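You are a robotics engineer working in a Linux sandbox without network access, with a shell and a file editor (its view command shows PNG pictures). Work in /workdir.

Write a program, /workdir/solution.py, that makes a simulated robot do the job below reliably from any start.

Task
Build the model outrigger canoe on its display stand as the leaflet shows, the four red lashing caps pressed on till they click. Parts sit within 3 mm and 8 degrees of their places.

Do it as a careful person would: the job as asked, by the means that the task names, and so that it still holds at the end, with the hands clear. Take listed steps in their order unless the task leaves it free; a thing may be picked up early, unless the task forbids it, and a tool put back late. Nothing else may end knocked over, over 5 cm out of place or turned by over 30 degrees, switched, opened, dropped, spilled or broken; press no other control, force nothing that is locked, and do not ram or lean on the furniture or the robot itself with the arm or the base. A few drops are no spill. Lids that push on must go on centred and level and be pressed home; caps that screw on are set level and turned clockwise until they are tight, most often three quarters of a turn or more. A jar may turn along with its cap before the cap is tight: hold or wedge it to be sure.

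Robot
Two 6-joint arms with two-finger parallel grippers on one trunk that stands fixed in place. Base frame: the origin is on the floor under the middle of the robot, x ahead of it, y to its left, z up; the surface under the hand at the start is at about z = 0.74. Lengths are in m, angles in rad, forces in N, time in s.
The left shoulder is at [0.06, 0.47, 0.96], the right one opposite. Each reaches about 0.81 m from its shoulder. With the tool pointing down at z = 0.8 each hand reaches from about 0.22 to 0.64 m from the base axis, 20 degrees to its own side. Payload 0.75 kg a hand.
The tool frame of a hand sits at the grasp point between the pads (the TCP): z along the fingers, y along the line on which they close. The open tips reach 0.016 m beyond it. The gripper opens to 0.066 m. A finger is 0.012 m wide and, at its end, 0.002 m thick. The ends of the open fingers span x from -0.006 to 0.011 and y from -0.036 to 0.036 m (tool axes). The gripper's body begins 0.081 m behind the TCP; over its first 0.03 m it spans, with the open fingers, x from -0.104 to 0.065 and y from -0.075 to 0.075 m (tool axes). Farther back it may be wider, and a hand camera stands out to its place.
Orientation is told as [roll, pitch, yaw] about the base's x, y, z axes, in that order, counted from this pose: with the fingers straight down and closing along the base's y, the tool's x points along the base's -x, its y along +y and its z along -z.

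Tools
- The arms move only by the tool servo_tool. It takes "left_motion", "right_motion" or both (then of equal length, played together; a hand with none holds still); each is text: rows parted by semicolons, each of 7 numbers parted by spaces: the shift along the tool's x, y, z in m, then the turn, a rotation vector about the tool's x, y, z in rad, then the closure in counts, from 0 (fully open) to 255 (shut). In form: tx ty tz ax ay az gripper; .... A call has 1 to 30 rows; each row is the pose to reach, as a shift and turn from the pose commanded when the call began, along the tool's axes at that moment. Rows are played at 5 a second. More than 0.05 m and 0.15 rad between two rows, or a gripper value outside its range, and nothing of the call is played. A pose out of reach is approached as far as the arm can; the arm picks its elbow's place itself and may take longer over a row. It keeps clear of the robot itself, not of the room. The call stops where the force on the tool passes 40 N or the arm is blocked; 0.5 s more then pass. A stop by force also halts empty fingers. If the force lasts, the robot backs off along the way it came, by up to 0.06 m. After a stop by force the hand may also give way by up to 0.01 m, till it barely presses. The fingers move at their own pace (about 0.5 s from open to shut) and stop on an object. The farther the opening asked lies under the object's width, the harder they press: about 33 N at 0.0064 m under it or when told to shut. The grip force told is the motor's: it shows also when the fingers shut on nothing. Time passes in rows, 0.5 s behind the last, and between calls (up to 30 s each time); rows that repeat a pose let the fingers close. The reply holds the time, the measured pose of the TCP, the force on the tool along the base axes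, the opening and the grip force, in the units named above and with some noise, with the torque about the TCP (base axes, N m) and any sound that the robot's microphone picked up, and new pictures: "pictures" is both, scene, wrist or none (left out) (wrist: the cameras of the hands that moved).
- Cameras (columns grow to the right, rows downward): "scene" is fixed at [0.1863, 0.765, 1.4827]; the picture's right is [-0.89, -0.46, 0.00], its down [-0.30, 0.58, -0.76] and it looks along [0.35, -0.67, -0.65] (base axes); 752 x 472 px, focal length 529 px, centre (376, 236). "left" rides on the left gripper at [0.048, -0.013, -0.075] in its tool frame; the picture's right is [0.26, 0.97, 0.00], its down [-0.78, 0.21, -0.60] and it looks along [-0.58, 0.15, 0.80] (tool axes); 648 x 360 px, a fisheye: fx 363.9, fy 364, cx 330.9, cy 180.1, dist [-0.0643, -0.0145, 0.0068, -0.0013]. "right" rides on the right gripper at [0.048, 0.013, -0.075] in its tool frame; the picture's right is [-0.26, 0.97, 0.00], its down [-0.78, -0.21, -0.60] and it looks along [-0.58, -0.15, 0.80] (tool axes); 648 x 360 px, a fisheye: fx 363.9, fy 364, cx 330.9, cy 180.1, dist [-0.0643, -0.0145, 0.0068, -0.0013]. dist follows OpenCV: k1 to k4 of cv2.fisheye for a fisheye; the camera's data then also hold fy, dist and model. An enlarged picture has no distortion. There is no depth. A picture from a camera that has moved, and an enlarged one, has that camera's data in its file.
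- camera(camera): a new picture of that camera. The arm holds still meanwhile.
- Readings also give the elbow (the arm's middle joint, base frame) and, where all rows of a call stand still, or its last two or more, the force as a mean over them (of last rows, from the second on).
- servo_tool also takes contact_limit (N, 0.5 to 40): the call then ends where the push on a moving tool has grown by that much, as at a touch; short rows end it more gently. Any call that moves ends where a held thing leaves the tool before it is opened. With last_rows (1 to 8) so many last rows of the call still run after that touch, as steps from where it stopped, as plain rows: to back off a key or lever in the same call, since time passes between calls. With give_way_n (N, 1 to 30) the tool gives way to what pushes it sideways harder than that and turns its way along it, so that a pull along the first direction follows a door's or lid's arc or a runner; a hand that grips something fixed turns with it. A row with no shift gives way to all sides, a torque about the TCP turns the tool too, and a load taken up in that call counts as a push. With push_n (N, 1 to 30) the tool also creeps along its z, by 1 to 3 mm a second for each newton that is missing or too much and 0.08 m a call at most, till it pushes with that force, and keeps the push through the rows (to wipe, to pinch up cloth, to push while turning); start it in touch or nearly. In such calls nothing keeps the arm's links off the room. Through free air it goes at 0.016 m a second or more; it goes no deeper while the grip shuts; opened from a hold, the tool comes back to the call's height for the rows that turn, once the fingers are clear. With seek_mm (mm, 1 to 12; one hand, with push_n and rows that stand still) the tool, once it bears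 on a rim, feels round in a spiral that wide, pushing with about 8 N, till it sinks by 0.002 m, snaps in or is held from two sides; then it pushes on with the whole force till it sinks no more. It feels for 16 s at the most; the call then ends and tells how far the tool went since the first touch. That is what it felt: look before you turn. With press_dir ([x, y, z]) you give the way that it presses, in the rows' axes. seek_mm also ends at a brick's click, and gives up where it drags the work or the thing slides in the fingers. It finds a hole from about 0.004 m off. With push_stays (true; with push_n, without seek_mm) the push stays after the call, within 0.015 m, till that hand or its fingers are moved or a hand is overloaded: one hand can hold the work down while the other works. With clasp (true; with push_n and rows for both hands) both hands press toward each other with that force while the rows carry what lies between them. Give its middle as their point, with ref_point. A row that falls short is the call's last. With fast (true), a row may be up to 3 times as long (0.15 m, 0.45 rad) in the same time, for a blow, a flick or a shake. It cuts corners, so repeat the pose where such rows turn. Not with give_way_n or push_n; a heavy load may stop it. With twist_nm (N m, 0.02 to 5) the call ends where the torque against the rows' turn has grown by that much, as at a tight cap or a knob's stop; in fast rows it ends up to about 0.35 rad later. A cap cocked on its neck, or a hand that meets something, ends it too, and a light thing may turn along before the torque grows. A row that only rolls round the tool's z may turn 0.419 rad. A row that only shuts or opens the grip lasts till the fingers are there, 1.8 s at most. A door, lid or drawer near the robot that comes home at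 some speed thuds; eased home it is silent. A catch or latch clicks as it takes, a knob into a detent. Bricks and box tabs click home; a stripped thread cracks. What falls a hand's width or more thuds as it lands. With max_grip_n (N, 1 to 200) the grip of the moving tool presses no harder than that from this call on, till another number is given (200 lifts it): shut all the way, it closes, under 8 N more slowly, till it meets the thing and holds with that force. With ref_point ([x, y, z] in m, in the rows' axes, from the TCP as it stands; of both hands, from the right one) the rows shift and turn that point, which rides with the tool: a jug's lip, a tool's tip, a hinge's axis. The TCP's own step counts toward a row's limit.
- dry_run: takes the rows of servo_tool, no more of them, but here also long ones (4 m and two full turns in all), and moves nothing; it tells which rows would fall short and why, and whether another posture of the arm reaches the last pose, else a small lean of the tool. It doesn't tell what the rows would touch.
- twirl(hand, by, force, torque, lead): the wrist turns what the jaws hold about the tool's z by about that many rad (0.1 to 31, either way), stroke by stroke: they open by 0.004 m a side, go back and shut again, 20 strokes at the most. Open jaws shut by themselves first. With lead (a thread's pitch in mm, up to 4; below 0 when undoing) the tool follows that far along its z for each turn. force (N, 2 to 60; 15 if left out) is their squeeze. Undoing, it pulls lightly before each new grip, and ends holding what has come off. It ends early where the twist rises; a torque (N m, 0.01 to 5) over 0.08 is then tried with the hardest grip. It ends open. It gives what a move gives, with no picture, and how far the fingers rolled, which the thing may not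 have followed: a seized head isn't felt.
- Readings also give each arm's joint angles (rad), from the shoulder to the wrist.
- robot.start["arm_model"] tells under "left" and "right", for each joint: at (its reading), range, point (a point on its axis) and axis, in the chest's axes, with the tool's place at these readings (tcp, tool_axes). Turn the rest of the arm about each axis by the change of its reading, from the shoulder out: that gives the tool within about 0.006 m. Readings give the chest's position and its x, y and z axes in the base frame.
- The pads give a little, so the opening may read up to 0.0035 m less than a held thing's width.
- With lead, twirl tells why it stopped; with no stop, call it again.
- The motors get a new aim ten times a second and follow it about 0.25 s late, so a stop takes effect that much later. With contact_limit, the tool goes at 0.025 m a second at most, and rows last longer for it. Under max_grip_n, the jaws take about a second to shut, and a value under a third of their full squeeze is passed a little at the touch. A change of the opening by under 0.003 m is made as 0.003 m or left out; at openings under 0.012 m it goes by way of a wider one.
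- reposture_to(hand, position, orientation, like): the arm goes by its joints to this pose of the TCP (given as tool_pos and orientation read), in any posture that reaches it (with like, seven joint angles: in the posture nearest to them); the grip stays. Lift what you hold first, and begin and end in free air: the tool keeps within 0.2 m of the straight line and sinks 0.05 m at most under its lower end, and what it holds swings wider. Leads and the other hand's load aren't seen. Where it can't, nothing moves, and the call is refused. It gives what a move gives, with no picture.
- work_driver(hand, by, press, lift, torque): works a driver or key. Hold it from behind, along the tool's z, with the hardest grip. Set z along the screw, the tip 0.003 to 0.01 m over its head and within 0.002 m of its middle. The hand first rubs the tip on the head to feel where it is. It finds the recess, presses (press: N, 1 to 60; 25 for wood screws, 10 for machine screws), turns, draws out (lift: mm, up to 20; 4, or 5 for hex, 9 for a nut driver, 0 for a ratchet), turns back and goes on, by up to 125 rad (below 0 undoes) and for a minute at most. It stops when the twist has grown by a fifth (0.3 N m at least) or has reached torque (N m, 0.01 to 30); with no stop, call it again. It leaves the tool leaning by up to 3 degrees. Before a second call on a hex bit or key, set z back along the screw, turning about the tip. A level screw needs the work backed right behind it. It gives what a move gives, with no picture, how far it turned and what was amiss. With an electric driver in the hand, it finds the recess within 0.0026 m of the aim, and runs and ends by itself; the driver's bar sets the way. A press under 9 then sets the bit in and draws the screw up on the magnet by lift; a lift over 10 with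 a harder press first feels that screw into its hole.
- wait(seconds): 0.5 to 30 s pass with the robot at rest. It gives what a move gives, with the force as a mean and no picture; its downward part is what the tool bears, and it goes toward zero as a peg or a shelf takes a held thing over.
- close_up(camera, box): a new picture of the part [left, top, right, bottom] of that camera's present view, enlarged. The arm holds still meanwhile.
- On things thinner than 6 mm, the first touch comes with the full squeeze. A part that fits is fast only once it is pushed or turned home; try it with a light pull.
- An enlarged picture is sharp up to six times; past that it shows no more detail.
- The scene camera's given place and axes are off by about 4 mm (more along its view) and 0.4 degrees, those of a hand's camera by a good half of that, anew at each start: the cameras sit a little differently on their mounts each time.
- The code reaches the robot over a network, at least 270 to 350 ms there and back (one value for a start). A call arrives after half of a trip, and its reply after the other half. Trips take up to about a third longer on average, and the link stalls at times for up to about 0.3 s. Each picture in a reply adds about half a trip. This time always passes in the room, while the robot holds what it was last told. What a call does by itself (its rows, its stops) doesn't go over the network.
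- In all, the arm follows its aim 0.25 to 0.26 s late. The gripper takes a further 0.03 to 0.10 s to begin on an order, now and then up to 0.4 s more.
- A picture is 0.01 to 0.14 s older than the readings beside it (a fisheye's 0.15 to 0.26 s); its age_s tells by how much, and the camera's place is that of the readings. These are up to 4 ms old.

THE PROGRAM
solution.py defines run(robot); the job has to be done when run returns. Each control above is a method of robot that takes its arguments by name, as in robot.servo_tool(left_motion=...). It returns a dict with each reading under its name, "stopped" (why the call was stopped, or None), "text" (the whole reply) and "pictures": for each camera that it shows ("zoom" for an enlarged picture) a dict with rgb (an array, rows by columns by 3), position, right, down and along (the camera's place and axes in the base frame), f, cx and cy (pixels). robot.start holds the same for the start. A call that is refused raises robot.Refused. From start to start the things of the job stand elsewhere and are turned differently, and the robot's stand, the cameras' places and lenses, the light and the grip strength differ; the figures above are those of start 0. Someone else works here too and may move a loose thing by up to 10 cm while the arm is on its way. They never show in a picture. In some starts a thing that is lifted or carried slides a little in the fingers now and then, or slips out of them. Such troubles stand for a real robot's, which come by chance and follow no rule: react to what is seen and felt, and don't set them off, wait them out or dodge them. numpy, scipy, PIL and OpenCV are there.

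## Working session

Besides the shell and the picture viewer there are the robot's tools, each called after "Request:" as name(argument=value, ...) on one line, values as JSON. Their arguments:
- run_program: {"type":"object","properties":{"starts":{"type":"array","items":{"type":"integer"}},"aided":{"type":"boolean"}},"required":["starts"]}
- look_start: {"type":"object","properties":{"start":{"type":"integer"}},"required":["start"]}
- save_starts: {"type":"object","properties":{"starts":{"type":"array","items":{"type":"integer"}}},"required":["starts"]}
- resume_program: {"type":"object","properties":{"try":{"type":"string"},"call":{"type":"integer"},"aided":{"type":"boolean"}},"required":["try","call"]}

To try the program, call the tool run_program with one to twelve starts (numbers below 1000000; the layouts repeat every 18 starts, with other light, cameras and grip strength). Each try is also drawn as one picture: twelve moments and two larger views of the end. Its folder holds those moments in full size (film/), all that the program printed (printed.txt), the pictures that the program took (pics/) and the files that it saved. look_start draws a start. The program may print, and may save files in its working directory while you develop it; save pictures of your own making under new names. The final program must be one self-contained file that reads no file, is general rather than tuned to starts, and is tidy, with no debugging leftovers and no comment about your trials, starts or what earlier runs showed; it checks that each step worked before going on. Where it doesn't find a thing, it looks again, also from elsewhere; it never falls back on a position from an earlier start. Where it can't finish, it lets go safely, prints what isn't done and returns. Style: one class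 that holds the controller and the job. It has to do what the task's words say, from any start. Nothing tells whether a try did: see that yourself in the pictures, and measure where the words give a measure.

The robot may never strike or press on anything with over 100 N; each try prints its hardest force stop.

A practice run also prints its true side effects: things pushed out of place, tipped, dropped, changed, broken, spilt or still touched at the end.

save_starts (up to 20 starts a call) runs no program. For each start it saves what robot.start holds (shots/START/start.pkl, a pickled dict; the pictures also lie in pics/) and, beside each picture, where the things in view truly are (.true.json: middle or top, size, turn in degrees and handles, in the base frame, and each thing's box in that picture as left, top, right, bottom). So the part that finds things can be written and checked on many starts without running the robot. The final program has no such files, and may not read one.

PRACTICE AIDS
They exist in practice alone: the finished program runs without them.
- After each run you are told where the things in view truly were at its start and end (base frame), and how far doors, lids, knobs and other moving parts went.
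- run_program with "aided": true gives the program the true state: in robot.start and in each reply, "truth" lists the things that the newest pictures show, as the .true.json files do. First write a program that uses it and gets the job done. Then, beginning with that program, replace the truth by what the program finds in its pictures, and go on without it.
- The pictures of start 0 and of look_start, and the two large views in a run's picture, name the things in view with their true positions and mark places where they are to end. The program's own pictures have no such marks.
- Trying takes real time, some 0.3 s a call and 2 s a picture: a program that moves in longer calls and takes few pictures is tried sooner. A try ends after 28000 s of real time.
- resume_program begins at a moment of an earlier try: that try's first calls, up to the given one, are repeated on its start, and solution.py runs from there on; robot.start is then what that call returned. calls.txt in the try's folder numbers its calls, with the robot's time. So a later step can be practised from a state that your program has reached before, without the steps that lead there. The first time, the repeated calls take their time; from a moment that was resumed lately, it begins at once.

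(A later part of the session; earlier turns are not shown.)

```bash
cd /workdir; sed -n 300,600p src/hands.py
```

```text
        giver = getattr(thing.parent, "hand", None)
        if not giver:
            self.make_room(hand, [stance(0), stance(0.045), shifted(stance(0), Z * 0.05)], (thing.form, inverse(grasp.T)))
        wide = self.clearance(hand, self.solve(hand, stance(0.045)), self.obstacles(hand), WIDEST) > 8 * MM
        self.travel(hand, stance(0.045), WIDEST if wide else opening)
        self.loosen(thing, [1.5, 1.5, 0.2], [0.003, 0.003, 0.02])
        if not giver:
            self.sighted(arm.camera, thing)
        elif not self.regain(thing, [arm.camera, self.arms[giver].camera]).any():
            raise Setback("the %s can't be made out in the hand" % thing.kind)
        arm.closure, arm.grasp = int(np.interp(opening, *CLOSURES)), grasp
        self.slide(hand, stance(0.02))
        self.sighted(arm.camera, thing, apply(self.pose(thing), grasp.point))
        self.slide(hand, stance(0))
        self.settle(hand, stance(0), PAD, [1.6, 1.6, 1.6], 3)
        self.grip(hand, 0)
        self.note("grip", thing.kind, hand, round(self.opening(hand) / MM, 1), round(grasp.width / MM, 1))
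        if not -5 * MM < self.opening(hand) - grasp.width < 2.5 * MM or self.opening(hand) < 0.8 * MM:
            self.open_and_leave(hand)
            self.lose(thing, "the fingers did not close on the %s" % thing.kind)
        self.attach(thing, arm)
        arm.load, arm.held_at, thing.propped = thing, self.opening(hand), False
        if giver:
            self.open_and_leave(giver)
        point, closing, axis = apply(thing.T, grasp.point), thing.T[:3, :3] @ grasp.T[:3, 1], thing.T[:3, 2]
        R = swing(unit(Y - axis * axis[1]) if grasp.spins else closing, Y)
        thing.T = frame(R, point * [1, 0, 1] - R @ point) @ thing.T
        self.loosen(thing, np.add([0.7, 0.7, 0.5], 4 * abs(askew)), [0.015, 0.025, 0.015 + 0.04 * grasp.spins], self.pads(hand))

    def pads(self, hand):
        """The frame between the pads: they close along its y, and its z is the held part's as nearly as can be."""
        x, _, z = self.arms[hand].load.T[:3, 2]
        return self.tool(hand) @ frame(rotation(Y * math.atan2(x, z)), PAD)

    def forget(self, thing, fallen=False):
        thing.lingers = not hasattr(thing.parent, "hand")
        self.attach(thing, None)
        thing.found, thing.fallen, thing.seen_at = False, thing.fallen or fallen, self.middle(thing)

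    def lose(self, thing, why, fallen=False):
        """Gives up a thing's pose, unless it is in a hand, and with it the step."""
        if not hasattr(thing.parent, "hand"):
            self.forget(thing, fallen)
        raise Setback(why)

    def sighted(self, camera, thing, point=None):
        """Makes sure of a thing's pose, or of its part around a point between the fingers."""
        things = [thing, *(self.fingers(camera.parent) if point is not None else [])]
        points = None if point is None else [point, *[apply(self.pose(finger), PAD) for finger in things[1:]]]
        scores = self.look(camera, things, points, 0.02 if point is None else min(0.045, 0.012 + thing.form.radius))
        self.note("  sighted", thing.kind, scores)
        if scores[0] < (FAIR if point is None else POOR) and not self.regain(thing, [camera]).any():
            self.lose(thing, "the %s is not where it was" % thing.kind)

    def slack(self, thing):
        """How a thing may have shifted, in the fingers, in its joints or where it stands: a frame, and mm and rad along its axes."""
        if hasattr(thing.parent, "hand"):
            spins = thing.parent.grasp.spins
            return self.pads(thing.parent.hand), np.array([6 - 4 * spins, 0.5, 6]), np.array([0.02, 0.4 - 0.2 * spins, 0.02 + 0.2 * spins])
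        if thing.parent:
            return self.pose(thing), np.array([2, 2, 4]), np.array([0.05, 0.05, 0.1])
        return frame(p=self.middle(thing)), np.array([5, 5, 2]), np.array([0.04, 0.04, 0.15])

    def regain(self, thing, cameras):
        """Searches pictures of a whole thing for it near its last pose; gives their scores, or zeros if they don't show it."""
        W, (about, shift, turn) = self.pose(thing), self.slack(thing)
        views = [self.expose(self.photograph(camera, apply(W, thing.form.corners), 0.03), self.things) for camera in cameras]
        steps = self.random.normal(size=(1500, 6)) * np.r_[shift * MM, turn]
        poses = np.array([about @ twist(step) for step in steps]) @ inverse(about) @ W
        best = best_poses(views, thing.form, poses, 0.3 * shift + 0.6, 0.15 * turn + 0.01, apply(inverse(W), about[:3, 3]), 8, about[:3, :3])[0][0]
        before, results = self.remember(), []
        for T, handicap in ((W, 0), (best, 0.03)):
            thing.T = inverse(self.pose(thing.parent)) @ T
            self.loosen(thing, 0.2 * shift + 0.4, 0.1 * turn + 0.01, about)
            scores = np.nan_to_num([self.match(view, [thing])[0] for view in views], nan=POOR)
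            results.append((scores.mean() - handicap, scores, self.remember()))
            self.restore(before)
        _, scores, memory = max(results, key=lambda result: result[0])
        shown = scores.max() > (FAIR if scores.min() >= POOR else GOOD + 0.06)
        self.restore(memory if shown else before)
        self.note("  REGAIN", thing.kind, *[result[1].round(2) for result in results], (untwist(inverse(about) @ self.pose(thing) @ inverse(W) @ about) * 1e3).round(1))
        return scores * shown

    def open_and_leave(self, hand):
        arm = self.arms[hand]
        arm.load = None
        self.grip(hand, spread_for(arm.grasp.width))
        self.slide(hand, self.tool(hand) @ frame(p=-Z * 0.045), 0.1)

    def release(self, hand, parent):
        self.attach(self.arms[hand].load, parent)
        self.open_and_leave(hand)

    def carry(self, hand, W):
        """Takes the held part to the pose W."""
        T = W @ inverse(self.arms[hand].load.T)
        self.make_room(hand, [T, shifted(T, Z * 0.04), shifted(T, Z * -0.03)], self.load(hand))
        self.travel(hand, T)

    def grounded(self, hand, T):
        """The tool's pose T, moved up or down till the held part or the fingertips just reach the table."""
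        arm = self.arms[hand]
        lowest = (T @ arm.load.T)[..., 2, :] @ np.c_[arm.load.form.corners, np.ones(len(arm.load.form.corners))].T
        return shifted(T, (TABLE - np.minimum(lowest.min(-1), tip_height(T, spread_for(arm.grasp.width)) - 1.5 * MM))[..., None] * Z)

    def put_down(self, hand, W):
        thing = self.arms[hand].load
        self.carry(hand, shifted(W, Z * 0.025))
        self.loosen_grip(hand)
        self.sighted(self.arms[hand].camera, thing)
        T = self.grounded(hand, np.array([W @ inverse(thing.T), self.tool(hand)]))
        fits = np.isfinite(self.awkwardness(hand, T, self.arms[hand].grasp.width)) & [angle(*T) < 0.25, True]
        if not fits.any():
            raise Setback("the %s has turned in the fingers" % thing.kind)
        for height in (0.006, -0.001):
            self.slide(hand, shifted(T[fits.argmax()], Z * height), 0.04, learn=height > 0)
        self.release(hand, None)
        self.lay(thing, 2, 0.05)
        thing.fallen = True
        self.sighted(self.arms[hand].camera, thing)

    def loosen_grip(self, hand):
        """Allows for the held part's having crept in the fingers, which keep it midway between them."""
        arm, pads = self.arms[hand], self.pads(hand)
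        thing, spec, (i, j) = arm.load, KINDS[arm.load.kind], self.nearest_grasp(arm.load)
        self.loosen(thing, [1, 0.3, 1], [0.01, 0.035, 0.01 + 0.015 * arm.grasp.spins], pads)
        aside = apply(thing.T @ spec.turns[j], spec.grasps[i].point)[1]
        self.assume(thing, shifted(self.pose(thing), -aside * pads[:3, 1]), [999, 0.4, 999], 99, arm, pads)

    def set_aside(self, hand, keep_out=np.zeros((0, 3))):
        """Puts the held part down on a free spot of the table; if the hand can't lean as far as that takes, the part is left to tip over."""
        thing, points, width = self.arms[hand].load, self.cloud(), self.arms[hand].grasp.width
        spots, costs = self.free_spots(thing, points, keep_out)
        costs, level = costs + 3 * norm(spots[:, :2, 3] - [0.4, 0.25 * SIDE[hand]], axis=1), spots @ inverse(thing.T)
        upright = unit(np.cross(level[:, :3, 2], -Z)) * np.arccos(np.clip(-level[:, 2, 2:3], -1, 1))
        for share in (0, 0.15, 0.3, 0.6, 1):
            tools = level.copy()
            tools[:, :3, :3] = Rotation.from_rotvec(share * upright).as_matrix() @ level[:, :3, :3]
            tools = self.grounded(hand, tools)
            totals = costs + self.awkwardness(hand, tools, width) + 150 * np.maximum(0, (tools - level)[:, 2, 3] - 5 * MM)
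            for i in np.argsort(totals)[:60]:
                if np.isfinite(totals[i] + self.tightness(hand, tools[i], width, points)):
                    return self.put_down(hand, tools[i] @ thing.T)
        raise Setback("no place to put the %s down" % thing.kind)

    def ground(self, points, without=None):
        """The height of the table, the stand's board or a rack under these points."""
        height = TABLE + 0 * points[..., 0]
        for thing in self.things:
            if thing.kind in TOPS and thing.found and thing is not without:
                over = (np.abs(apply(inverse(self.pose(thing)), points)[..., :2]) < TOPS[thing.kind][:2]).all(-1)
                height = np.where(over, TABLE + TOPS[thing.kind][2], height)
        return height

    def resting(self, thing):
        """The pose at rest on the ground that is nearest to a thing's own."""
        spec, W = KINDS[thing.kind], self.pose(thing)
        rest = max((rest @ turn for rest in spec.rests for turn in spec.turns), key=lambda rest: rest[2, :3] @ W[2, :3])
        yaw = heading(frame(swing(W[:3, :3] @ rest[2, :3], Z) @ W[:3, :3] @ rest[:3, :3].T))
        weight = apply(W, spec.weight_at)
        return frame(rotation(Z * yaw), [*weight[:2], self.ground(weight, thing)]) @ rest

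    def lay(self, thing, shift, turn, about=None):
        """Takes it that a thing has come to rest on the table, near its present pose."""
        self.put(thing, None, self.resting(thing))
        self.loosen(thing, [shift, shift, 0.2], [0.002, 0.002, turn], about)

    def fetch(self, thing, finish, most=3):
        """Gets hold of a part, changing the grasp up to so many times; gives the hand."""
        for changes in np.minimum((3, 2, 2, 1, 1, 0), most):
            if not hasattr(thing.parent, "hand"):
                self.uncover(thing)
            cost, hold = self.plan(thing, finish, changes)
            self.note("plan %.2f" % cost, hold.hand, hold.grasp.point * 1e3, hold.grasp.T[:3, 2], hold.change and ("handover" if hold.change.taker else "relay"))
            if np.isinf(cost) and hasattr(thing.parent, "hand") and most:
                self.set_aside(thing.parent.hand)
                continue
            if np.isinf(cost):
                break
            if hasattr(thing.parent, "hand"):
                self.rename(thing, KINDS[thing.kind].turns[self.nearest_grasp(thing)[1]])
            else:
                self.rename(thing, hold.turn)
                self.pick(thing, hold.hand, hold.grasp, hold.askew)
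                self.slide(hold.hand, shifted(self.tool(hold.hand), Z * 0.035))
            if not hold.change:
                return hold.hand
            if hold.change.taker:
                self.carry(hold.hand, hold.change.T)
                self.rename(thing, hold.change.turn)
                self.loosen_grip(hold.hand)
                self.pick(thing, OTHER[hold.hand], hold.change.taker)
                self.slide(hold.hand, self.tool(hold.hand) @ frame(p=-Z * 0.03), 0.1)
                self.retire(hold.hand)
            else:
                self.put_down(hold.hand, hold.change.T)
        raise Setback("no way to take the %s to its place" % thing.kind)

    def poke_poses(self, hand, point, points):
        """Poses in which the shut fingertips rest on a point from above; the best first, each with its cost."""
        turns = self.random.uniform([-np.pi, -0.8, -0.5], [np.pi, 0.8, 0.5], (800, 3)) * np.c_[np.ones(800), self.random.random((800, 2)) ** 0.7]
        tools = np.array([frame(rotation(Z * yaw) @ rotation([roll, lean, 0]) @ DOWN, point) for yaw, lean, roll in turns])
        tools = np.array([T @ frame(p=np.array([-3.5 + np.clip(T[2, 0] * 15, -3, 3), 0, -16]) * MM) for T in tools])
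        costs = self.awkwardness(hand, tools, 0)
        for i in np.argsort(costs)[:np.isfinite(costs).sum()]:
            if self.clearance(hand, self.solve(hand, shifted(tools[i], Z * 0.012)), points, 0) > 8 * MM:
                yield costs[i], tools[i]

    def scratch(self, hand, thing):
        """Joint waypoints in which an arm, its elbow still, draws the shut fingertips in from behind a part, or from as far out as it reaches."""
        skin, weight = (apply(self.pose(thing), points) for points in (thing.form.skin, KINDS[thing.kind].weight_at))
        out, path = unit((weight - SHOULDER[hand]) * [1, 1, 0]), []
        beyond = ((skin - weight) @ out)[np.abs((skin - weight) @ np.cross(Z, out)) < 0.008].max(initial=0) + 0.01
        spots = np.r_[weight[:2], self.ground(weight) - 2 * MM] + np.outer(beyond - np.arange(0, 0.2, 0.004), out)
        for lean in np.linspace(0.85, 0.45, 6):
            R = rotation(Z * math.atan2(out[1], out[0])) @ rotation(Y * -lean) @ DOWN
            joints = self.solve(hand, np.array([frame(R, spot - R @ (TIP + X * 0.0055)) for spot in spots]))
            elbow = path[0][2] if path else max(joints[0, 2], JOINT_RANGE[0, 2] + 0.03)
            path.append(np.array([np.interp(elbow, joints[:, 2], column) for column in joints.T]))
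        return path

    def rake(self, thing):
        """Draws a low part that can't be grasped where it lies toward a shoulder."""
        W, points, options = self.pose(thing), self.cloud([thing]), []
        skin = apply(W, thing.form.skin)
        above = Z * (np.ptp(skin[:, 2]) + 0.014)
        solid = cKDTree(points[np.abs(points[:, 2] - skin[:, 2].min() - 0.016) < 0.014, :2])
        for hand in self.free_hands():
            tools = [self.frames(hand, q)[-1] for q in self.scratch(hand, thing)]
            first, last = apply(tools[0], TIP), apply(tools[-1], TIP)
            way = (last - first) * [0.8, 0.8, 0]
            gaps = [solid.query((skin[::3] + share * way)[:, :2])[0].min() for share in np.linspace(0, 1, 6)]
            clear = min(self.clearance(hand, self.solve(hand, shifted(T, Z * 0.014)), points, 0) for T in tools) > 6 * MM
            if clear and min(gaps) > min(gaps[0] - MM, 0.004) and ((skin - first) @ unit(way)).max() > 0.006 and above[2] < 0.05:
                options.append((((skin - first) @ unit(way)).mean(), hand, tools, way))
        if not options:
            raise Setback("no way to take the %s" % thing.kind)
        _, hand, tools, way = max(options, key=lambda option: option[0])
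        self.note("rake", thing.kind, hand, way, tools[0][:3, 3], _)
        self.make_room(hand, [tools[0], tools[-1], shifted(tools[0], Z * 0.04)])
        self.travel(hand, shifted(tools[0], above), 0)
        self.sighted(self.arms[hand].camera, thing)
        path = self.scratch(hand, thing)
        self.play(hand, path[:1], 0.04, learn=False)
        self.play(hand, path[1:], 0.04, learn=False)
        self.slide(hand, shifted(self.tool(hand), above + Z * 0.02))
        thing.T = shifted(thing.T, way * 0.7)
        self.lose(thing, "the %s has been drawn nearer" % thing.kind, fallen=True)

    def uncover(self, thing):
        """Puts aside the loose parts that keep the hands from a thing."""
        while np.isinf(self.access(thing)[0]):
            loose = sorted((other for other in self.loose() if other is not thing and not other.blocked),
                           key=lambda other: norm(self.middle(other) - self.middle(thing)) - other.form.radius)[:5]
            for count in (1, 2, 3):
                cost, group = min([(self.access(thing, group)[0] + sum(other.form.radius for other in group) / 0.06, group)
                                   for group in itertools.combinations(loose, count)], key=lambda option: option[0], default=(np.inf, ()))
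                if np.isfinite(cost):
                    break
            else:
                if thing.parent:
                    raise Setback("no way to take the %s off" % thing.kind)
                self.rake(thing)
            thing.blocked, middle = True, self.middle(thing)
            try:
                self.park(min(group, key=lambda other: self.access(other)[0]), middle + circle(0, 0, 0, 70) * MM)
            finally:
                thing.blocked = False

    def loose(self):
        return [thing for thing in self.things if thing.found and thing.parent is None and KINDS[thing.kind].grasps and thing.kind != "stand"]

    def parking(self, thing, keep_out):
        """For each hand and grasp, the cost of putting a part down on a free spot of the table."""
        spec = KINDS[thing.kind]
        spots, costs = self.free_spots(thing, self.cloud([thing]), keep_out)
        tools = raised(spots[np.argsort(costs)[:80], None, None] @ spec.tools, spec.widths)
        if len(tools) < 3:
            raise Setback("no place to put the %s down" % thing.kind)
        return {hand: np.sort(self.awkwardness(hand, tools, spec.widths).min(2), 0)[:3].mean(0) for hand in HANDS}

    def park(self, thing, keep_out):
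        """Moves a part to a free spot of the table."""
        self.note("park", thing.kind)
        self.set_aside(self.fetch(thing, self.parking(thing, keep_out)), keep_out)

    @staticmethod
    def distrust(step, hand):
        """For each grasp, a cost for its being like one with which the part did not go in."""
        tools = KINDS[step.kind].tools
        return sum(3 * (norm(tools[..., :3, :] - T[:3], axis=(-2, -1)).min(1) < 0.6) for side, T in step.failures if side == hand)

    def finishing(self, step, thing):
        points = self.cloud([thing])
        return {hand: 1.5 * self.stances(step.kind, self.goal(step), hand, points, step.depth + 0.02)[0] + self.leverage(step)
                + self.blindness(step, hand) + self.distrust(step, hand) for hand in HANDS}
```

```bash
cd /workdir; cat src/core.py
```

```text
from kit import *

# The shares of an outline that a picture has to bear out.
POOR, FAIR, GOOD = 0.38, 0.5, 0.62
# Near its force limit the robot may drop both arms' aims between two calls.
OVERLOAD = 34
WORK_AREA = np.array([[0.21, -0.66], [0.76, 0.66]])
# The series of the tangent, which makes the fisheye's formula fit a pinhole camera.
PINHOLE = (1 / 3, 2 / 15, 17 / 315, 62 / 2835)
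CELLS = np.array([(x, y, TABLE + 0.008) for x in np.arange(0.27, 0.73, 0.025) for y in np.arange(-0.575, 0.58, 0.025)])


class Setback(Exception):
    """A step did not go as planned."""


class Core:
    def __init__(self, robot):
        self.robot, self.reading = robot, robot.start
        self.covariance, self.things, self.arms, self.nodes = np.zeros((0, 0)), [], {}, []
        self.random, self.steps, self.clicks = np.random.default_rng(0), leaflet(), 0
        for hand in HANDS:
            arm = self.arms[hand] = Record(
                hand=hand, base=self.node(None, frame(p=SHOULDER[hand]), spread([5, 5, 2], 0.006)),
                offset=np.zeros(6), offset_at=self.reserve(np.diag([0.02, 0.012, 0.015, 0.05, 0.04, 0.03]) ** 2),
                wobble=np.zeros(6), wobble_at=self.reserve(np.diag(WOBBLE) ** 2),
                aim=None, closure=0, lag=LAG.copy(), seen_from=self.joints(hand), load=None, grasp=None, held_at=0)
            mount = inverse(self.read_tool(hand)) @ camera_frame(robot.start["pictures"][hand])
            arm.camera = self.camera(hand, arm, mount, spread([1.8, 1.8, 2.8], 0.004))
        self.scene = self.camera("scene", None, camera_frame(robot.start["pictures"]["scene"]), spread([4, 4, 6], 0.007))
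        for name in KIT:
            self.add(name)
        self.searched, self.area, self.leaflet = np.zeros(len(CELLS)), WORK_AREA.copy(), np.zeros((0, 3))

    def call(self, control, **arguments):
        """Works one of the robot's controls, and counts the clicks that are heard meanwhile."""
        try:
            reply = getattr(self.robot, control)(**arguments)
        except self.robot.Refused as refusal:
            raise Setback("%s was refused: %s" % (control, refusal))
        self.clicks += str(reply.get("heard")).count("snap")
        return reply

    # -------------------------------------------------------------- where things are
    # One Kalman filter holds the errors of the arms and cameras and the pose of every thing.

    def reserve(self, covariance):
        first = len(self.covariance)
        self.covariance = np.pad(self.covariance, (0, 6))
        self.covariance[first:, first:] = covariance
        return slice(first, first + 6)

    def node(self, parent, T, covariance, **fields):
        self.nodes.append(Record(parent=parent, T=T, at=self.reserve(covariance), **fields))
        return self.nodes[-1]

    def camera(self, name, parent, T, covariance):
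        picture = self.robot.start["pictures"][name]
        return self.node(parent, T, covariance, name=name, colours=[], table=None, size=np.array(np.shape(picture["rgb"])[1::-1]),
                         focal=np.array([picture["f"], picture.get("fy") or picture["f"]]), centre=np.array([picture["cx"], picture["cy"]]),
                         dist=picture["dist"] if picture.get("model") == "fisheye" else PINHOLE)

    def add(self, name):
        self.things.append(self.node(None, np.eye(4), np.zeros((6, 6)), kind=name, form=KINDS[name].form,
                                     found=False, fallen=False, propped=False, blocked=False, lingers=False, glimpse=None, seen_at=None, step=None))
        return self.things[-1]

    def the(self, name):
        return next(thing for thing in self.things if thing.kind == name)

    def read_tool(self, hand):
        R = Rotation.from_euler("xyz", self.reading[hand + "_orientation"]).as_matrix() @ DOWN
        return frame(R, self.reading[hand + "_tool_pos"])

    def joints(self, hand):
        return joints_for(hand, self.read_tool(hand))

    def frames(self, hand, q):
        """Where the joints and the tool truly are when the joints read q."""
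        arm = self.arms[hand]
        return arm.base.T @ frame(p=-SHOULDER[hand]) @ links(hand, q + arm.offset + arm.wobble)

    def solve(self, hand, T):
        """What the joints read when the tool truly is at T."""
        arm = self.arms[hand]
        return joints_for(hand, shifted(inverse(arm.base.T) @ T, SHOULDER[hand])) - arm.offset - arm.wobble

    def tool(self, hand):
        return self.frames(hand, self.joints(hand))[-1]

    def opening(self, hand):
        return self.reading[hand + "_grip_width"]

    def pose(self, node):
        """The pose in the base frame of an arm's tool, a camera or a thing."""
        if node is None:
            return np.eye(4)
        return self.tool(node.hand) if hasattr(node, "hand") else self.pose(node.parent) @ node.T

    def middle(self, thing):
        return apply(self.pose(thing), thing.form.centre)

    def sensitivity(self, node):
        """The node's twist, in its own frame, per change of the filter's state."""
        J = np.zeros((6, len(self.covariance)))
        if hasattr(node, "hand"):
            J[:, node.offset_at] = J[:, node.wobble_at] = jacobian(node.hand, self.joints(node.hand) + node.offset)
            J[:, node.base.at] = adjoint(inverse(self.pose(node)) @ node.base.T)
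        elif node is not None:
            J = adjoint(inverse(node.T)) @ self.sensitivity(node.parent)
            if node.at:
                J[:, node.at] += np.eye(6)
        return J

    def nudge(self, change):
        for arm in self.arms.values():
            arm.offset, arm.wobble = arm.offset + change[arm.offset_at], arm.wobble + change[arm.wobble_at]
        for node in self.nodes:
            node.T = node.T @ twist(change[node.at])

    def remember(self):
        keys = "T", "parent", "found", "offset", "wobble"
        return [(node, {key: vars(node)[key] for key in keys if key in vars(node)}) for node in (*self.nodes, *self.arms.values())], self.covariance.copy()

    def restore(self, memory):
        for node, values in memory[0]:
            vars(node).update(values)
        self.covariance = memory[1].copy()

    def loosen(self, thing, shift, turn, about=None):
        """Adds doubt about a thing's pose: in mm and rad along the base axes, or the axes of the frame about."""
        A = adjoint(inverse(self.pose(thing)) @ (frame(p=self.middle(thing)) if about is None else about))
        self.covariance[thing.at, thing.at] += A @ spread(shift, turn) @ A.T

    def put(self, thing, parent, T):
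        """Sets a thing's pose on its parent, forgetting what was known of it."""
        thing.parent, thing.T, thing.found = parent, T, True
        self.covariance[thing.at] = self.covariance[:, thing.at] = 0

    def attach(self, thing, parent):
        """Lets a thing ride on another parent from now on."""
        T = inverse(self.pose(parent)) @ self.pose(thing)
        F = np.eye(len(self.covariance))
        F[thing.at] = self.sensitivity(thing) - adjoint(inverse(T)) @ self.sensitivity(parent)
        thing.parent, thing.T, self.covariance = parent, T, F @ self.covariance @ F.T

    def assume(self, thing, W, shift, turn, host=None, about=None):
        """Takes it that a thing is at W, within these mm and rad along the base axes, or the axes of the frame about."""
        T, about = self.pose(thing), frame(p=self.middle(thing)) if about is None else about
        back = inverse(about)
        J = adjoint(back @ T) @ self.sensitivity(thing) - adjoint(back @ self.pose(host)) @ self.sensitivity(host)
        miss, K = untwist(back @ W @ inverse(T) @ about), self.covariance @ J.T
        weights = np.linalg.inv(J @ K + spread(shift, turn))
        self.nudge(K @ weights @ miss)
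        self.covariance = self.covariance - K @ weights @ K.T

    def age(self, arm):
        """The part of the joints' errors that depends on the posture changes as the arm moves."""
        q = self.joints(arm.hand)
        keep, arm.seen_from = math.exp(-0.01 - norm(q - arm.seen_from) / 1.5), q
        arm.wobble = arm.wobble * keep
        self.covariance[arm.wobble_at] *= keep
        self.covariance[:, arm.wobble_at] *= keep
        self.covariance[arm.wobble_at, arm.wobble_at] += np.diag(WOBBLE) ** 2 * (1 - keep**2)

    # -------------------------------------------------------------- seeing

    @staticmethod
    def pixels(camera, points):
        """Where a camera's plain picture shows these points of its own frame."""
        off = np.minimum(np.arccos(unit(points)[:, 2]), 1.1)
        return unit(points[:, :2]) * (off * np.polyval([*camera.dist[::-1], 1], off**2))[:, None] * camera.focal + camera.centre

    def photograph(self, camera, points, margin=0.008):
        """An enlarged picture around these points."""
        for arm in self.arms.values():
            self.age(arm)
        local = apply(inverse(self.pose(camera)), np.atleast_2d(points))
        pixels = self.pixels(camera, local)
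        middle = np.clip((pixels.min(0) + pixels.max(0)) / 2, 12, camera.size - 12)
        half = np.clip(np.abs(pixels - middle).max() + margin * camera.focal.max() / norm(local, axis=1).min(), 36, 250)
        middle[0] = np.clip(middle[0], half, camera.size[0] - half)
        halves = np.minimum(half, np.minimum(middle, camera.size - middle))
        reply = self.call("close_up", camera=camera.name, box=[int(round(x)) for x in (*(middle - halves), *(middle + halves))])
        view = make_view(reply["pictures"]["zoom"])
        view.camera, view.table = camera, camera.table
        return view

    def fingers(self, arm):
        """The two fingers, as things that ride on the arm."""
        return [Record(kind=None, form=form, parent=arm, T=frame(p=Y * side * self.opening(arm.hand) / 2), at=None) for side, form in FINGERS.items()]

    def bodies(self, eye):
        """All that can stand in the way of a camera: the thing, its shape, its pose and a margin."""
        found = [(thing, thing.form, self.pose(thing), 0.0) for thing in self.things if thing.found and getattr(thing.parent, "found", True)]
        for hand, arm in self.arms.items():
            frames = self.frames(hand, self.joints(hand))
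            found += [("finger", finger.form, frames[-1] @ finger.T, 0.8 * MM) for finger in self.fingers(arm)]
            if eye is not arm.camera:
                found += [("arm", BODY[hand], frames[-1], 0.0), *[("arm", form, frames[i], 0.0) for i, form in LIMBS.items()]]
        return found

    def covers(self, view):
        """The bodies in the view, with their poses in the camera's frame."""
        back = inverse(self.pose(view.camera))
        corner = math.atan(norm(np.maximum(np.abs(view.centre), np.abs(view.size - view.centre))) / view.f)
        found = [(thing, form, back @ T, grow) for thing, form, T, grow in self.bodies(view.camera)]
        return [item for item, p in zip(found, [apply(T, form.centre) for _, form, T, _ in found])
                if norm(p) < item[1].radius or math.acos(p[2] / norm(p)) < corner + math.asin(item[1].radius / norm(p))]

    def expose(self, view, ignored=()):
        """Readies a view for a search: its free pixels are those that no known body but the ignored ones fills."""
        view.back = inverse(self.pose(view.camera))
        view.free = open_pixels(view, [(form, T, grow) for thing, form, T, grow in self.covers(view) if not any(thing is t for t in ignored)])
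        return view

    def outlines(self, view, things, count=300):
        back, covers = inverse(self.pose(view.camera)), self.covers(view)
        lines = []
        for thing in things:
            T = back @ self.pose(thing)
            way = unit(apply(T, thing.form.centre))
            near = [(form, W, grow) for _, form, W, grow in covers if not (form is thing.form and np.allclose(W, T))
                    and norm(np.cross(apply(W, form.centre), way)) < form.radius + 1.5 * thing.form.radius]
            lines.append(outline(view, thing.form, T, near, count))
            lines[-1].T = T
        return lines

    def seen_sensitivity(self, view, things, lines):
        camera = self.sensitivity(view.camera)
        return np.vstack([adjoint(line.T) @ self.sensitivity(thing) - camera for thing, line in zip(things, lines)])

    def align(self, view, things):
        """Lays the things' outlines on the view's edges and updates the filter.

        Gives the share of each thing's outline that is matched, or NaN for one that is out of sight.
        """
        total, size = np.zeros(len(self.covariance)), 6 * len(things)
        blocks = [slice(i, i + 6) for i in range(0, size, 6)]
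        for share in (1, 0.08):
            lines = self.outlines(view, things, 150)
            if sum(len(line.points) for line in lines) < 15:
                return np.full(len(things), np.nan)
            J = self.seen_sensitivity(view, things, lines)
            S = J @ self.covariance @ J.T
            motion = np.concatenate([pixel_motion(view, line.points) @ np.eye(size)[block] for line, block in zip(lines, blocks)])
            change = hunt(view, *[np.concatenate([vars(line)[key] for line in lines]) for key in ("pixels", "normals")], motion, S * share)
            if not change.any():
                break
            step = self.covariance @ J.T @ np.linalg.solve(S + 1e-12 * np.eye(size), change)
            self.nudge(step)
            total += step
        for reach, width in ((9, 4), (5, 2.2), (4, 1.4)):
            lines = self.outlines(view, things)
            J = self.seen_sensitivity(view, things, lines)
            S, change, found = J @ self.covariance @ J.T, np.zeros(size), []
            for thing, line, block in zip(things, lines, blocks):
                A = adjoint(line.T @ frame(p=thing.form.centre))
                doubt = 0.12 if thing.kind else 0.3
                depth = np.r_[apply(line.T, thing.form.centre), 0, 0, 0] * doubt * MM / thing.form.radius
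                S[block, block] += A @ spread(doubt, doubt * MM / thing.form.levers) @ A.T + np.outer(depth, depth)
                if len(line.points) > 9:
                    rows = np.einsum("ni,nij->nj", line.normals, pixel_motion(view, line.points))
                    found.append((block, rows, emphasis(line.normals), crossings(view, line.pixels, line.normals, reach), 0.25 * MM * view.f / line.points[:, 2]))
            for _ in range(3):
                information, pull, scores = np.zeros((size, size)), np.zeros(size), np.full(len(things), np.nan)
                for block, rows, shares, (offsets, strengths), blur in found:
                    offset, trust = nearest_crossing(offsets, strengths, rows @ change[block], np.hypot(width, 0.7 * blur)[:, None])
                    weighted = rows.T * trust / (4 + 4 * blur**2)
                    information[block, block], pull[block] = weighted @ rows, weighted @ offset
                    scores[block.start // 6] = trust @ shares
                gain = np.linalg.inv(np.eye(size) + information @ S)
                weights = gain @ (pull + information @ J @ total)
                change = S @ weights - J @ total
            step = self.covariance @ J.T @ weights - total
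            self.nudge(step)
            total += step
        K = self.covariance @ J.T
        self.covariance = self.covariance - K @ gain @ information @ K.T
        self.covariance = (self.covariance + self.covariance.T) / 2
        return scores

    def match(self, view, things):
        """Aligns the things, leaving out those that the view does not bear out; if that is all, the arm may be farther off than thought."""
        memory, scores, kept, arm = self.remember(), np.full(len(things), np.nan), np.arange(len(things)), view.camera.parent
        while len(kept):
            scores[kept] = self.align(view, [things[i] for i in kept])
            if not (scores[kept] < POOR).any():
                break
            self.restore(memory)
            kept = kept[scores[kept] >= POOR]
        if arm and (scores < FAIR).any() and not (scores > FAIR).any():
            first = self.remember()
            self.restore(memory)
            self.covariance[arm.wobble_at, arm.wobble_at] += np.diag(3 * WOBBLE) ** 2
            again = self.align(view, things)
            if (again > GOOD).any() and not (again < POOR).any():
                return again
            self.restore(first)
        return scores

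    # -------------------------------------------------------------- keeping clear

    def rides_on(self, thing, carrier):
        return thing is carrier or getattr(thing, "parent", None) is not None and self.rides_on(thing.parent, carrier)

    def cloud(self, without=()):
        """Points on the leaflet and on all the things that are neither held nor among or upon those in without."""
        return np.concatenate([self.leaflet] + [
            apply(self.pose(thing), thing.form.skin) for thing in self.things
            if thing.found and not any(self.rides_on(thing, carrier) for carrier in (*without, *self.arms.values()))])

    def arm_cloud(self, hand, q, opening, load=None):
        """Points on an arm and on its load (a shape and its pose in the hand)."""
        frames = self.frames(hand, q)
        return np.concatenate([apply(frames[-1], gripper_points(hand, opening)), apply(frames[2], LIMBS[2].skin[::12]),
                               *([apply(frames[-1] @ load[1], load[0].skin)] if load else [])])

    def load(self, hand):
        held = self.arms[hand].load
        return held and (held.form, held.T)

    def slots(self, name):
        """The poses that a part may have in its rack."""
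        rack, apart, height, lean = SLOTS[name]
        return [self.pose(self.the(rack)) @ placed(x, 0, height) @ turn @ frame(rotation(Y * lean))
                for x in (-apart, apart) for turn in KINDS[rack].turns[:2 // len(KINDS[name].turns)] if self.the(rack).found]

    def unknown(self):
        """Where missing things may stand: where they last were, in their racks, or anywhere as long as the rack is missing too."""
        clouds = []
        for thing in self.things:
            if not thing.found and thing.lingers:
                clouds.append(apply(self.pose(thing), thing.form.skin))
            if not thing.found and not thing.fallen and not thing.step and thing.kind in SLOTS:
                clouds += [apply(W, thing.form.skin) for W in self.slots(thing.kind)] or [CELLS + Z * thing.form.corners[:, 2].max()] * (not self.steps[0].done)
        return clouds

    def obstacles(self, hand):
        other = OTHER[hand]
        return np.concatenate([self.cloud(), *self.unknown(), self.arm_cloud(other, self.joints(other), self.opening(other), self.load(other))])

    def clearance(self, hand, q, points, opening, load=None, furniture=True):
        """The gap between the arm with its load and the points or the furniture."""
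        frames = self.frames(hand, q)
        tool = frames[-1]
        local = (points - tool[:3, 3]) @ tool[:3, :3]
        gap = gripper_gap(hand, local, opening)
        if furniture:
            gap = min(gap, tip_height(tool, opening) + 6 * MM - TABLE, headroom(tool, BODY[hand].corners) - 4 * MM)
        elbow, way = frames[2][:3, 3], frames[2][:3, 2]
        high = points[points[:, 2] > min(frames[4][2, 3], elbow[2]) - 0.08] - elbow
        if len(high):
            gap = min(gap, norm(high - np.clip(high @ way, 0, FOREARM)[:, None] * way, axis=1).min() - 0.038)
        if load:
            form, T = load
            local = apply(inverse(T), local)
            local = local[((local > form.corners.min(0) - 0.03) & (local < form.corners.max(0) + 0.03)).all(1)]
            if len(local):
                gap = min(gap, (form.hull[:, :3] @ local.T + form.hull[:, 3:]).max(0).min())
            if furniture:
                gap = min(gap, headroom(tool @ T, form.corners))
        return gap

    def route(self, hand, goal, opening, brushing):
        """Joint waypoints from where the arm is to the goal, clear of everything or at worst brushing past."""
        start, points, load = self.joints(hand), self.obstacles(hand), self.load(hand)
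        ends = [(q, self.clearance(hand, q, points, opening, load)) for q in (start, goal)]
        sweep, known = load[0].radius if load else 0, {}

        def length(a, b):
            return norm((a - b) * [0.6, 0.6, 0.45, 0.25 + sweep, 0.25 + sweep, 0.12 + sweep])

        def free(a, b, margin):
            key = a.tobytes(), b.tobytes(), margin
            if key not in known:
                path = [a, *legs(a, b)]
                samples = np.concatenate([np.linspace(p, q, int(length(p, q) / 0.015) + 2) for p, q in zip(path, path[1:])])
                known[key] = all(
                    self.clearance(hand, q, points, opening, load) > min(margin, *[gap - 1.5 * MM + 0.1 * length(q, end) for end, gap in ends])
                    for q in self.random.permutation(samples))
            return known[key]

        def exits(q):
            T = self.frames(hand, q)[-1]
            inward = unit((SHOULDER[hand] - T[:3, 3]) * [1, 1, 0])
            ways = [Z * 0.04, -T[:3, 2] * 0.06, Z * 0.1, -T[:3, 2] * 0.13, Z * 0.1 + inward * 0.04, Z * 0.2 + inward * 0.1]
            return [q] + [p for p in (self.solve(hand, shifted(T, way)) for way in ways) if leeway(p) > min(0, leeway(q)) - 0.03]

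        scatter = self.random.normal(size=(40, 6)) * [0.3, 0.35, 0.3, 0.2, 0.3, 0.3] * np.linspace(0.4, 1.4, 40)[:, None]
        middles = [[]] + [[q] for q in (start + goal) / 2 + scatter - [0, 0.3, 0, 0, 0, 0] if leeway(q) > 0]
        paths = [[start, a, *middle, b, goal] for a, b, middle in itertools.product(exits(start), exits(goal), middles)]
        paths.sort(key=lambda path: sum(map(length, path, path[1:])) + 0.1 * len(path))
        for margin in (20 * MM, 8 * MM, 3 * MM, -2 * MM)[:3 + brushing]:
            for path in paths:
                if all(free(a, b, margin) for a, b in zip([path[0], path[-2], *path[1:-2]], [path[1], path[-1], *path[2:-1]])):
                    return [b for a, b in zip(path, path[1:]) if b is not a]
        self.note("ROUTE", start, goal, [gap for _, gap in ends], len(exits(start)), len(exits(goal)))
        raise Setback("no free way for the %s hand" % hand)

    # -------------------------------------------------------------- moving

    def lag(self, arm, q, way):
        """How far the joints stay off their aims after turning this way; a joint that is to rest gets the middle."""
        lag = arm.lag * self.lag_scale(q)
        return lag.mean(0) + (lag[1] - lag[0]) / 2 * np.clip(way / 1.2e-3, -1, 1)

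    @staticmethod
    def lag_scale(q):
        scale = np.ones((2, 6))
        scale[0, 1] = max(0.3, (UPPER_ARM[0] * math.cos(q[1]) + UPPER_ARM[2] * math.sin(q[1]) + FOREARM * math.sin(q[1] + q[2])) / 0.5)
        return scale

    def aim(self, hand):
        """The pose that the arm has last been told; at the start and after a stop it is told anew to stay where it is."""
        arm, q = self.arms[hand], self.joints(hand)
        if arm.aim is None:
            arm.aim, aim = self.read_tool(hand), tool_at(hand, q - self.lag(arm, q, 0 * q))
            with contextlib.suppress(Setback):
                self.reading = self.call("reposture_to", hand=hand, position=aim[:3, 3].tolist(), like=self.reading[hand + "_joint angles"],
                                         orientation=Rotation.from_matrix(aim[:3, :3] @ DOWN).as_euler("xyz").tolist())
                arm.aim = self.read_tool(hand) if self.reading["stopped"] else aim
        return arm.aim

    def send(self, hand, aims, **options):
        """Plays these aims for the tool, one a row; a stop is a setback."""
        arm, rows = self.arms[hand], []
        for aim in aims:
            last = rows[-1] if rows else self.aim(hand)
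            count = int(max(norm(aim[:3, 3] - last[:3, 3]) / 0.048, angle(aim, last) / 0.145)) + 1
            rows += [between(last, aim, i / count) for i in range(1, count + 1)]
        for first in range(0, len(rows), 30):
            back, part = inverse(arm.aim), rows[first:first + 30]
            text = "; ".join(" ".join("%.6f" % x for x in untwist(back @ row)) + " %d" % arm.closure for row in part)
            self.reading = self.call("servo_tool", **{hand + "_motion": text}, **options)
            arm.aim = part[-1]
            if self.reading["stopped"] or any("out of reach" in key for key in self.reading):
                arm.aim = self.arms[OTHER[hand]].aim = None
                raise Setback("the %s hand was stopped: %s" % (hand, self.reading["stopped"] or "out of reach"))
        if norm(self.reading[hand + "_contact_force"]) > OVERLOAD:
            arm.aim = self.arms[OTHER[hand]].aim = None

    def play(self, hand, path, speed=0.2, learn=True, **options):
        """Runs the arm through joint waypoints, aiming ahead of each joint by its lag."""
        arm, start, aims = self.arms[hand], self.joints(hand), []
        path = [q for a, b in zip([start, *path], path) for q in legs(a, b)]
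        for a, b in zip([start, *path], path):
            way, stretched = b - a, min(a[2], b[2]) < STRETCHED
            count = int(norm(way * [0.6, 0.5, 0.4, 0.2, 0.2, 0.2]) / (0.2 * speed)) + 1
            way[1:3] += stretched * 0.9e-3 * np.sign(way[1] + way[2])
            aims += [q - self.lag(arm, q, way) for q in np.linspace(a, b, count + 1)[0 if stretched or count > 1 and not aims else 1:]]
        aims = np.clip(aims, JOINT_RANGE[0] - 0.06, JOINT_RANGE[1] + 0.025)
        self.send(hand, [tool_at(hand, q) for q in aims], **options)
        if learn and norm((self.tool(hand) - self.frames(hand, path[-1])[-1])[:3, 3]) > 0.014:
            self.note("ASTRAY", hand, (self.tool(hand) - self.frames(hand, path[-1])[-1])[:3, 3])
            arm.aim = None
        elif learn and len(path) == 1:
            way = path[-1] - start
            self.learn(arm, aims[-1], way * ((np.abs(way) > 5e-3) & (np.abs(way) < 0.15)), 0.15)

    def learn(self, arm, aim, way, gain):
        """Updates the lag of the joints that have just turned toward their aims."""
        q = self.joints(arm.hand)
        behind = (q - aim) / self.lag_scale(q)
        for joint in np.nonzero(way)[0]:
            at = int(way[joint] > 0), joint
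            arm.lag[at] += gain * np.clip(behind[at] - arm.lag[at], -0.009, 0.009)
        arm.lag = np.clip(arm.lag, LAG - np.ptp(LAG, axis=0) / 2 - 0.004, LAG + np.ptp(LAG, axis=0) / 2 + 0.004)

    def inch(self, hand, way, gain=0.3):
        """Turns some joints a little, and leaves all aims where friction holds the joints best."""
        arm, q = self.arms[hand], self.joints(hand)
        aim = q + way - self.lag(arm, q, np.sign(way))
        self.send(hand, [tool_at(hand, p) for p in (aim, aim, q + way - self.lag(arm, q, 0 * way))])
        self.learn(arm, aim, way, gain)

    def slide(self, hand, T, speed=0.06, **options):
        """Moves the tool to T on a straight line."""
        start = self.tool(hand)
        count = int(max(norm(T[:3, 3] - start[:3, 3]) / 0.035, angle(T, start) / 0.2)) + 1
        self.play(hand, [self.solve(hand, between(start, T, i / count)) for i in range(1, count + 1)], speed, **options)

    def grip(self, hand, opening, **options):
        arm = self.arms[hand]
        arm.closure = int(np.interp(opening, *CLOSURES))
        self.send(hand, [self.aim(hand)] * 2, **options)
```

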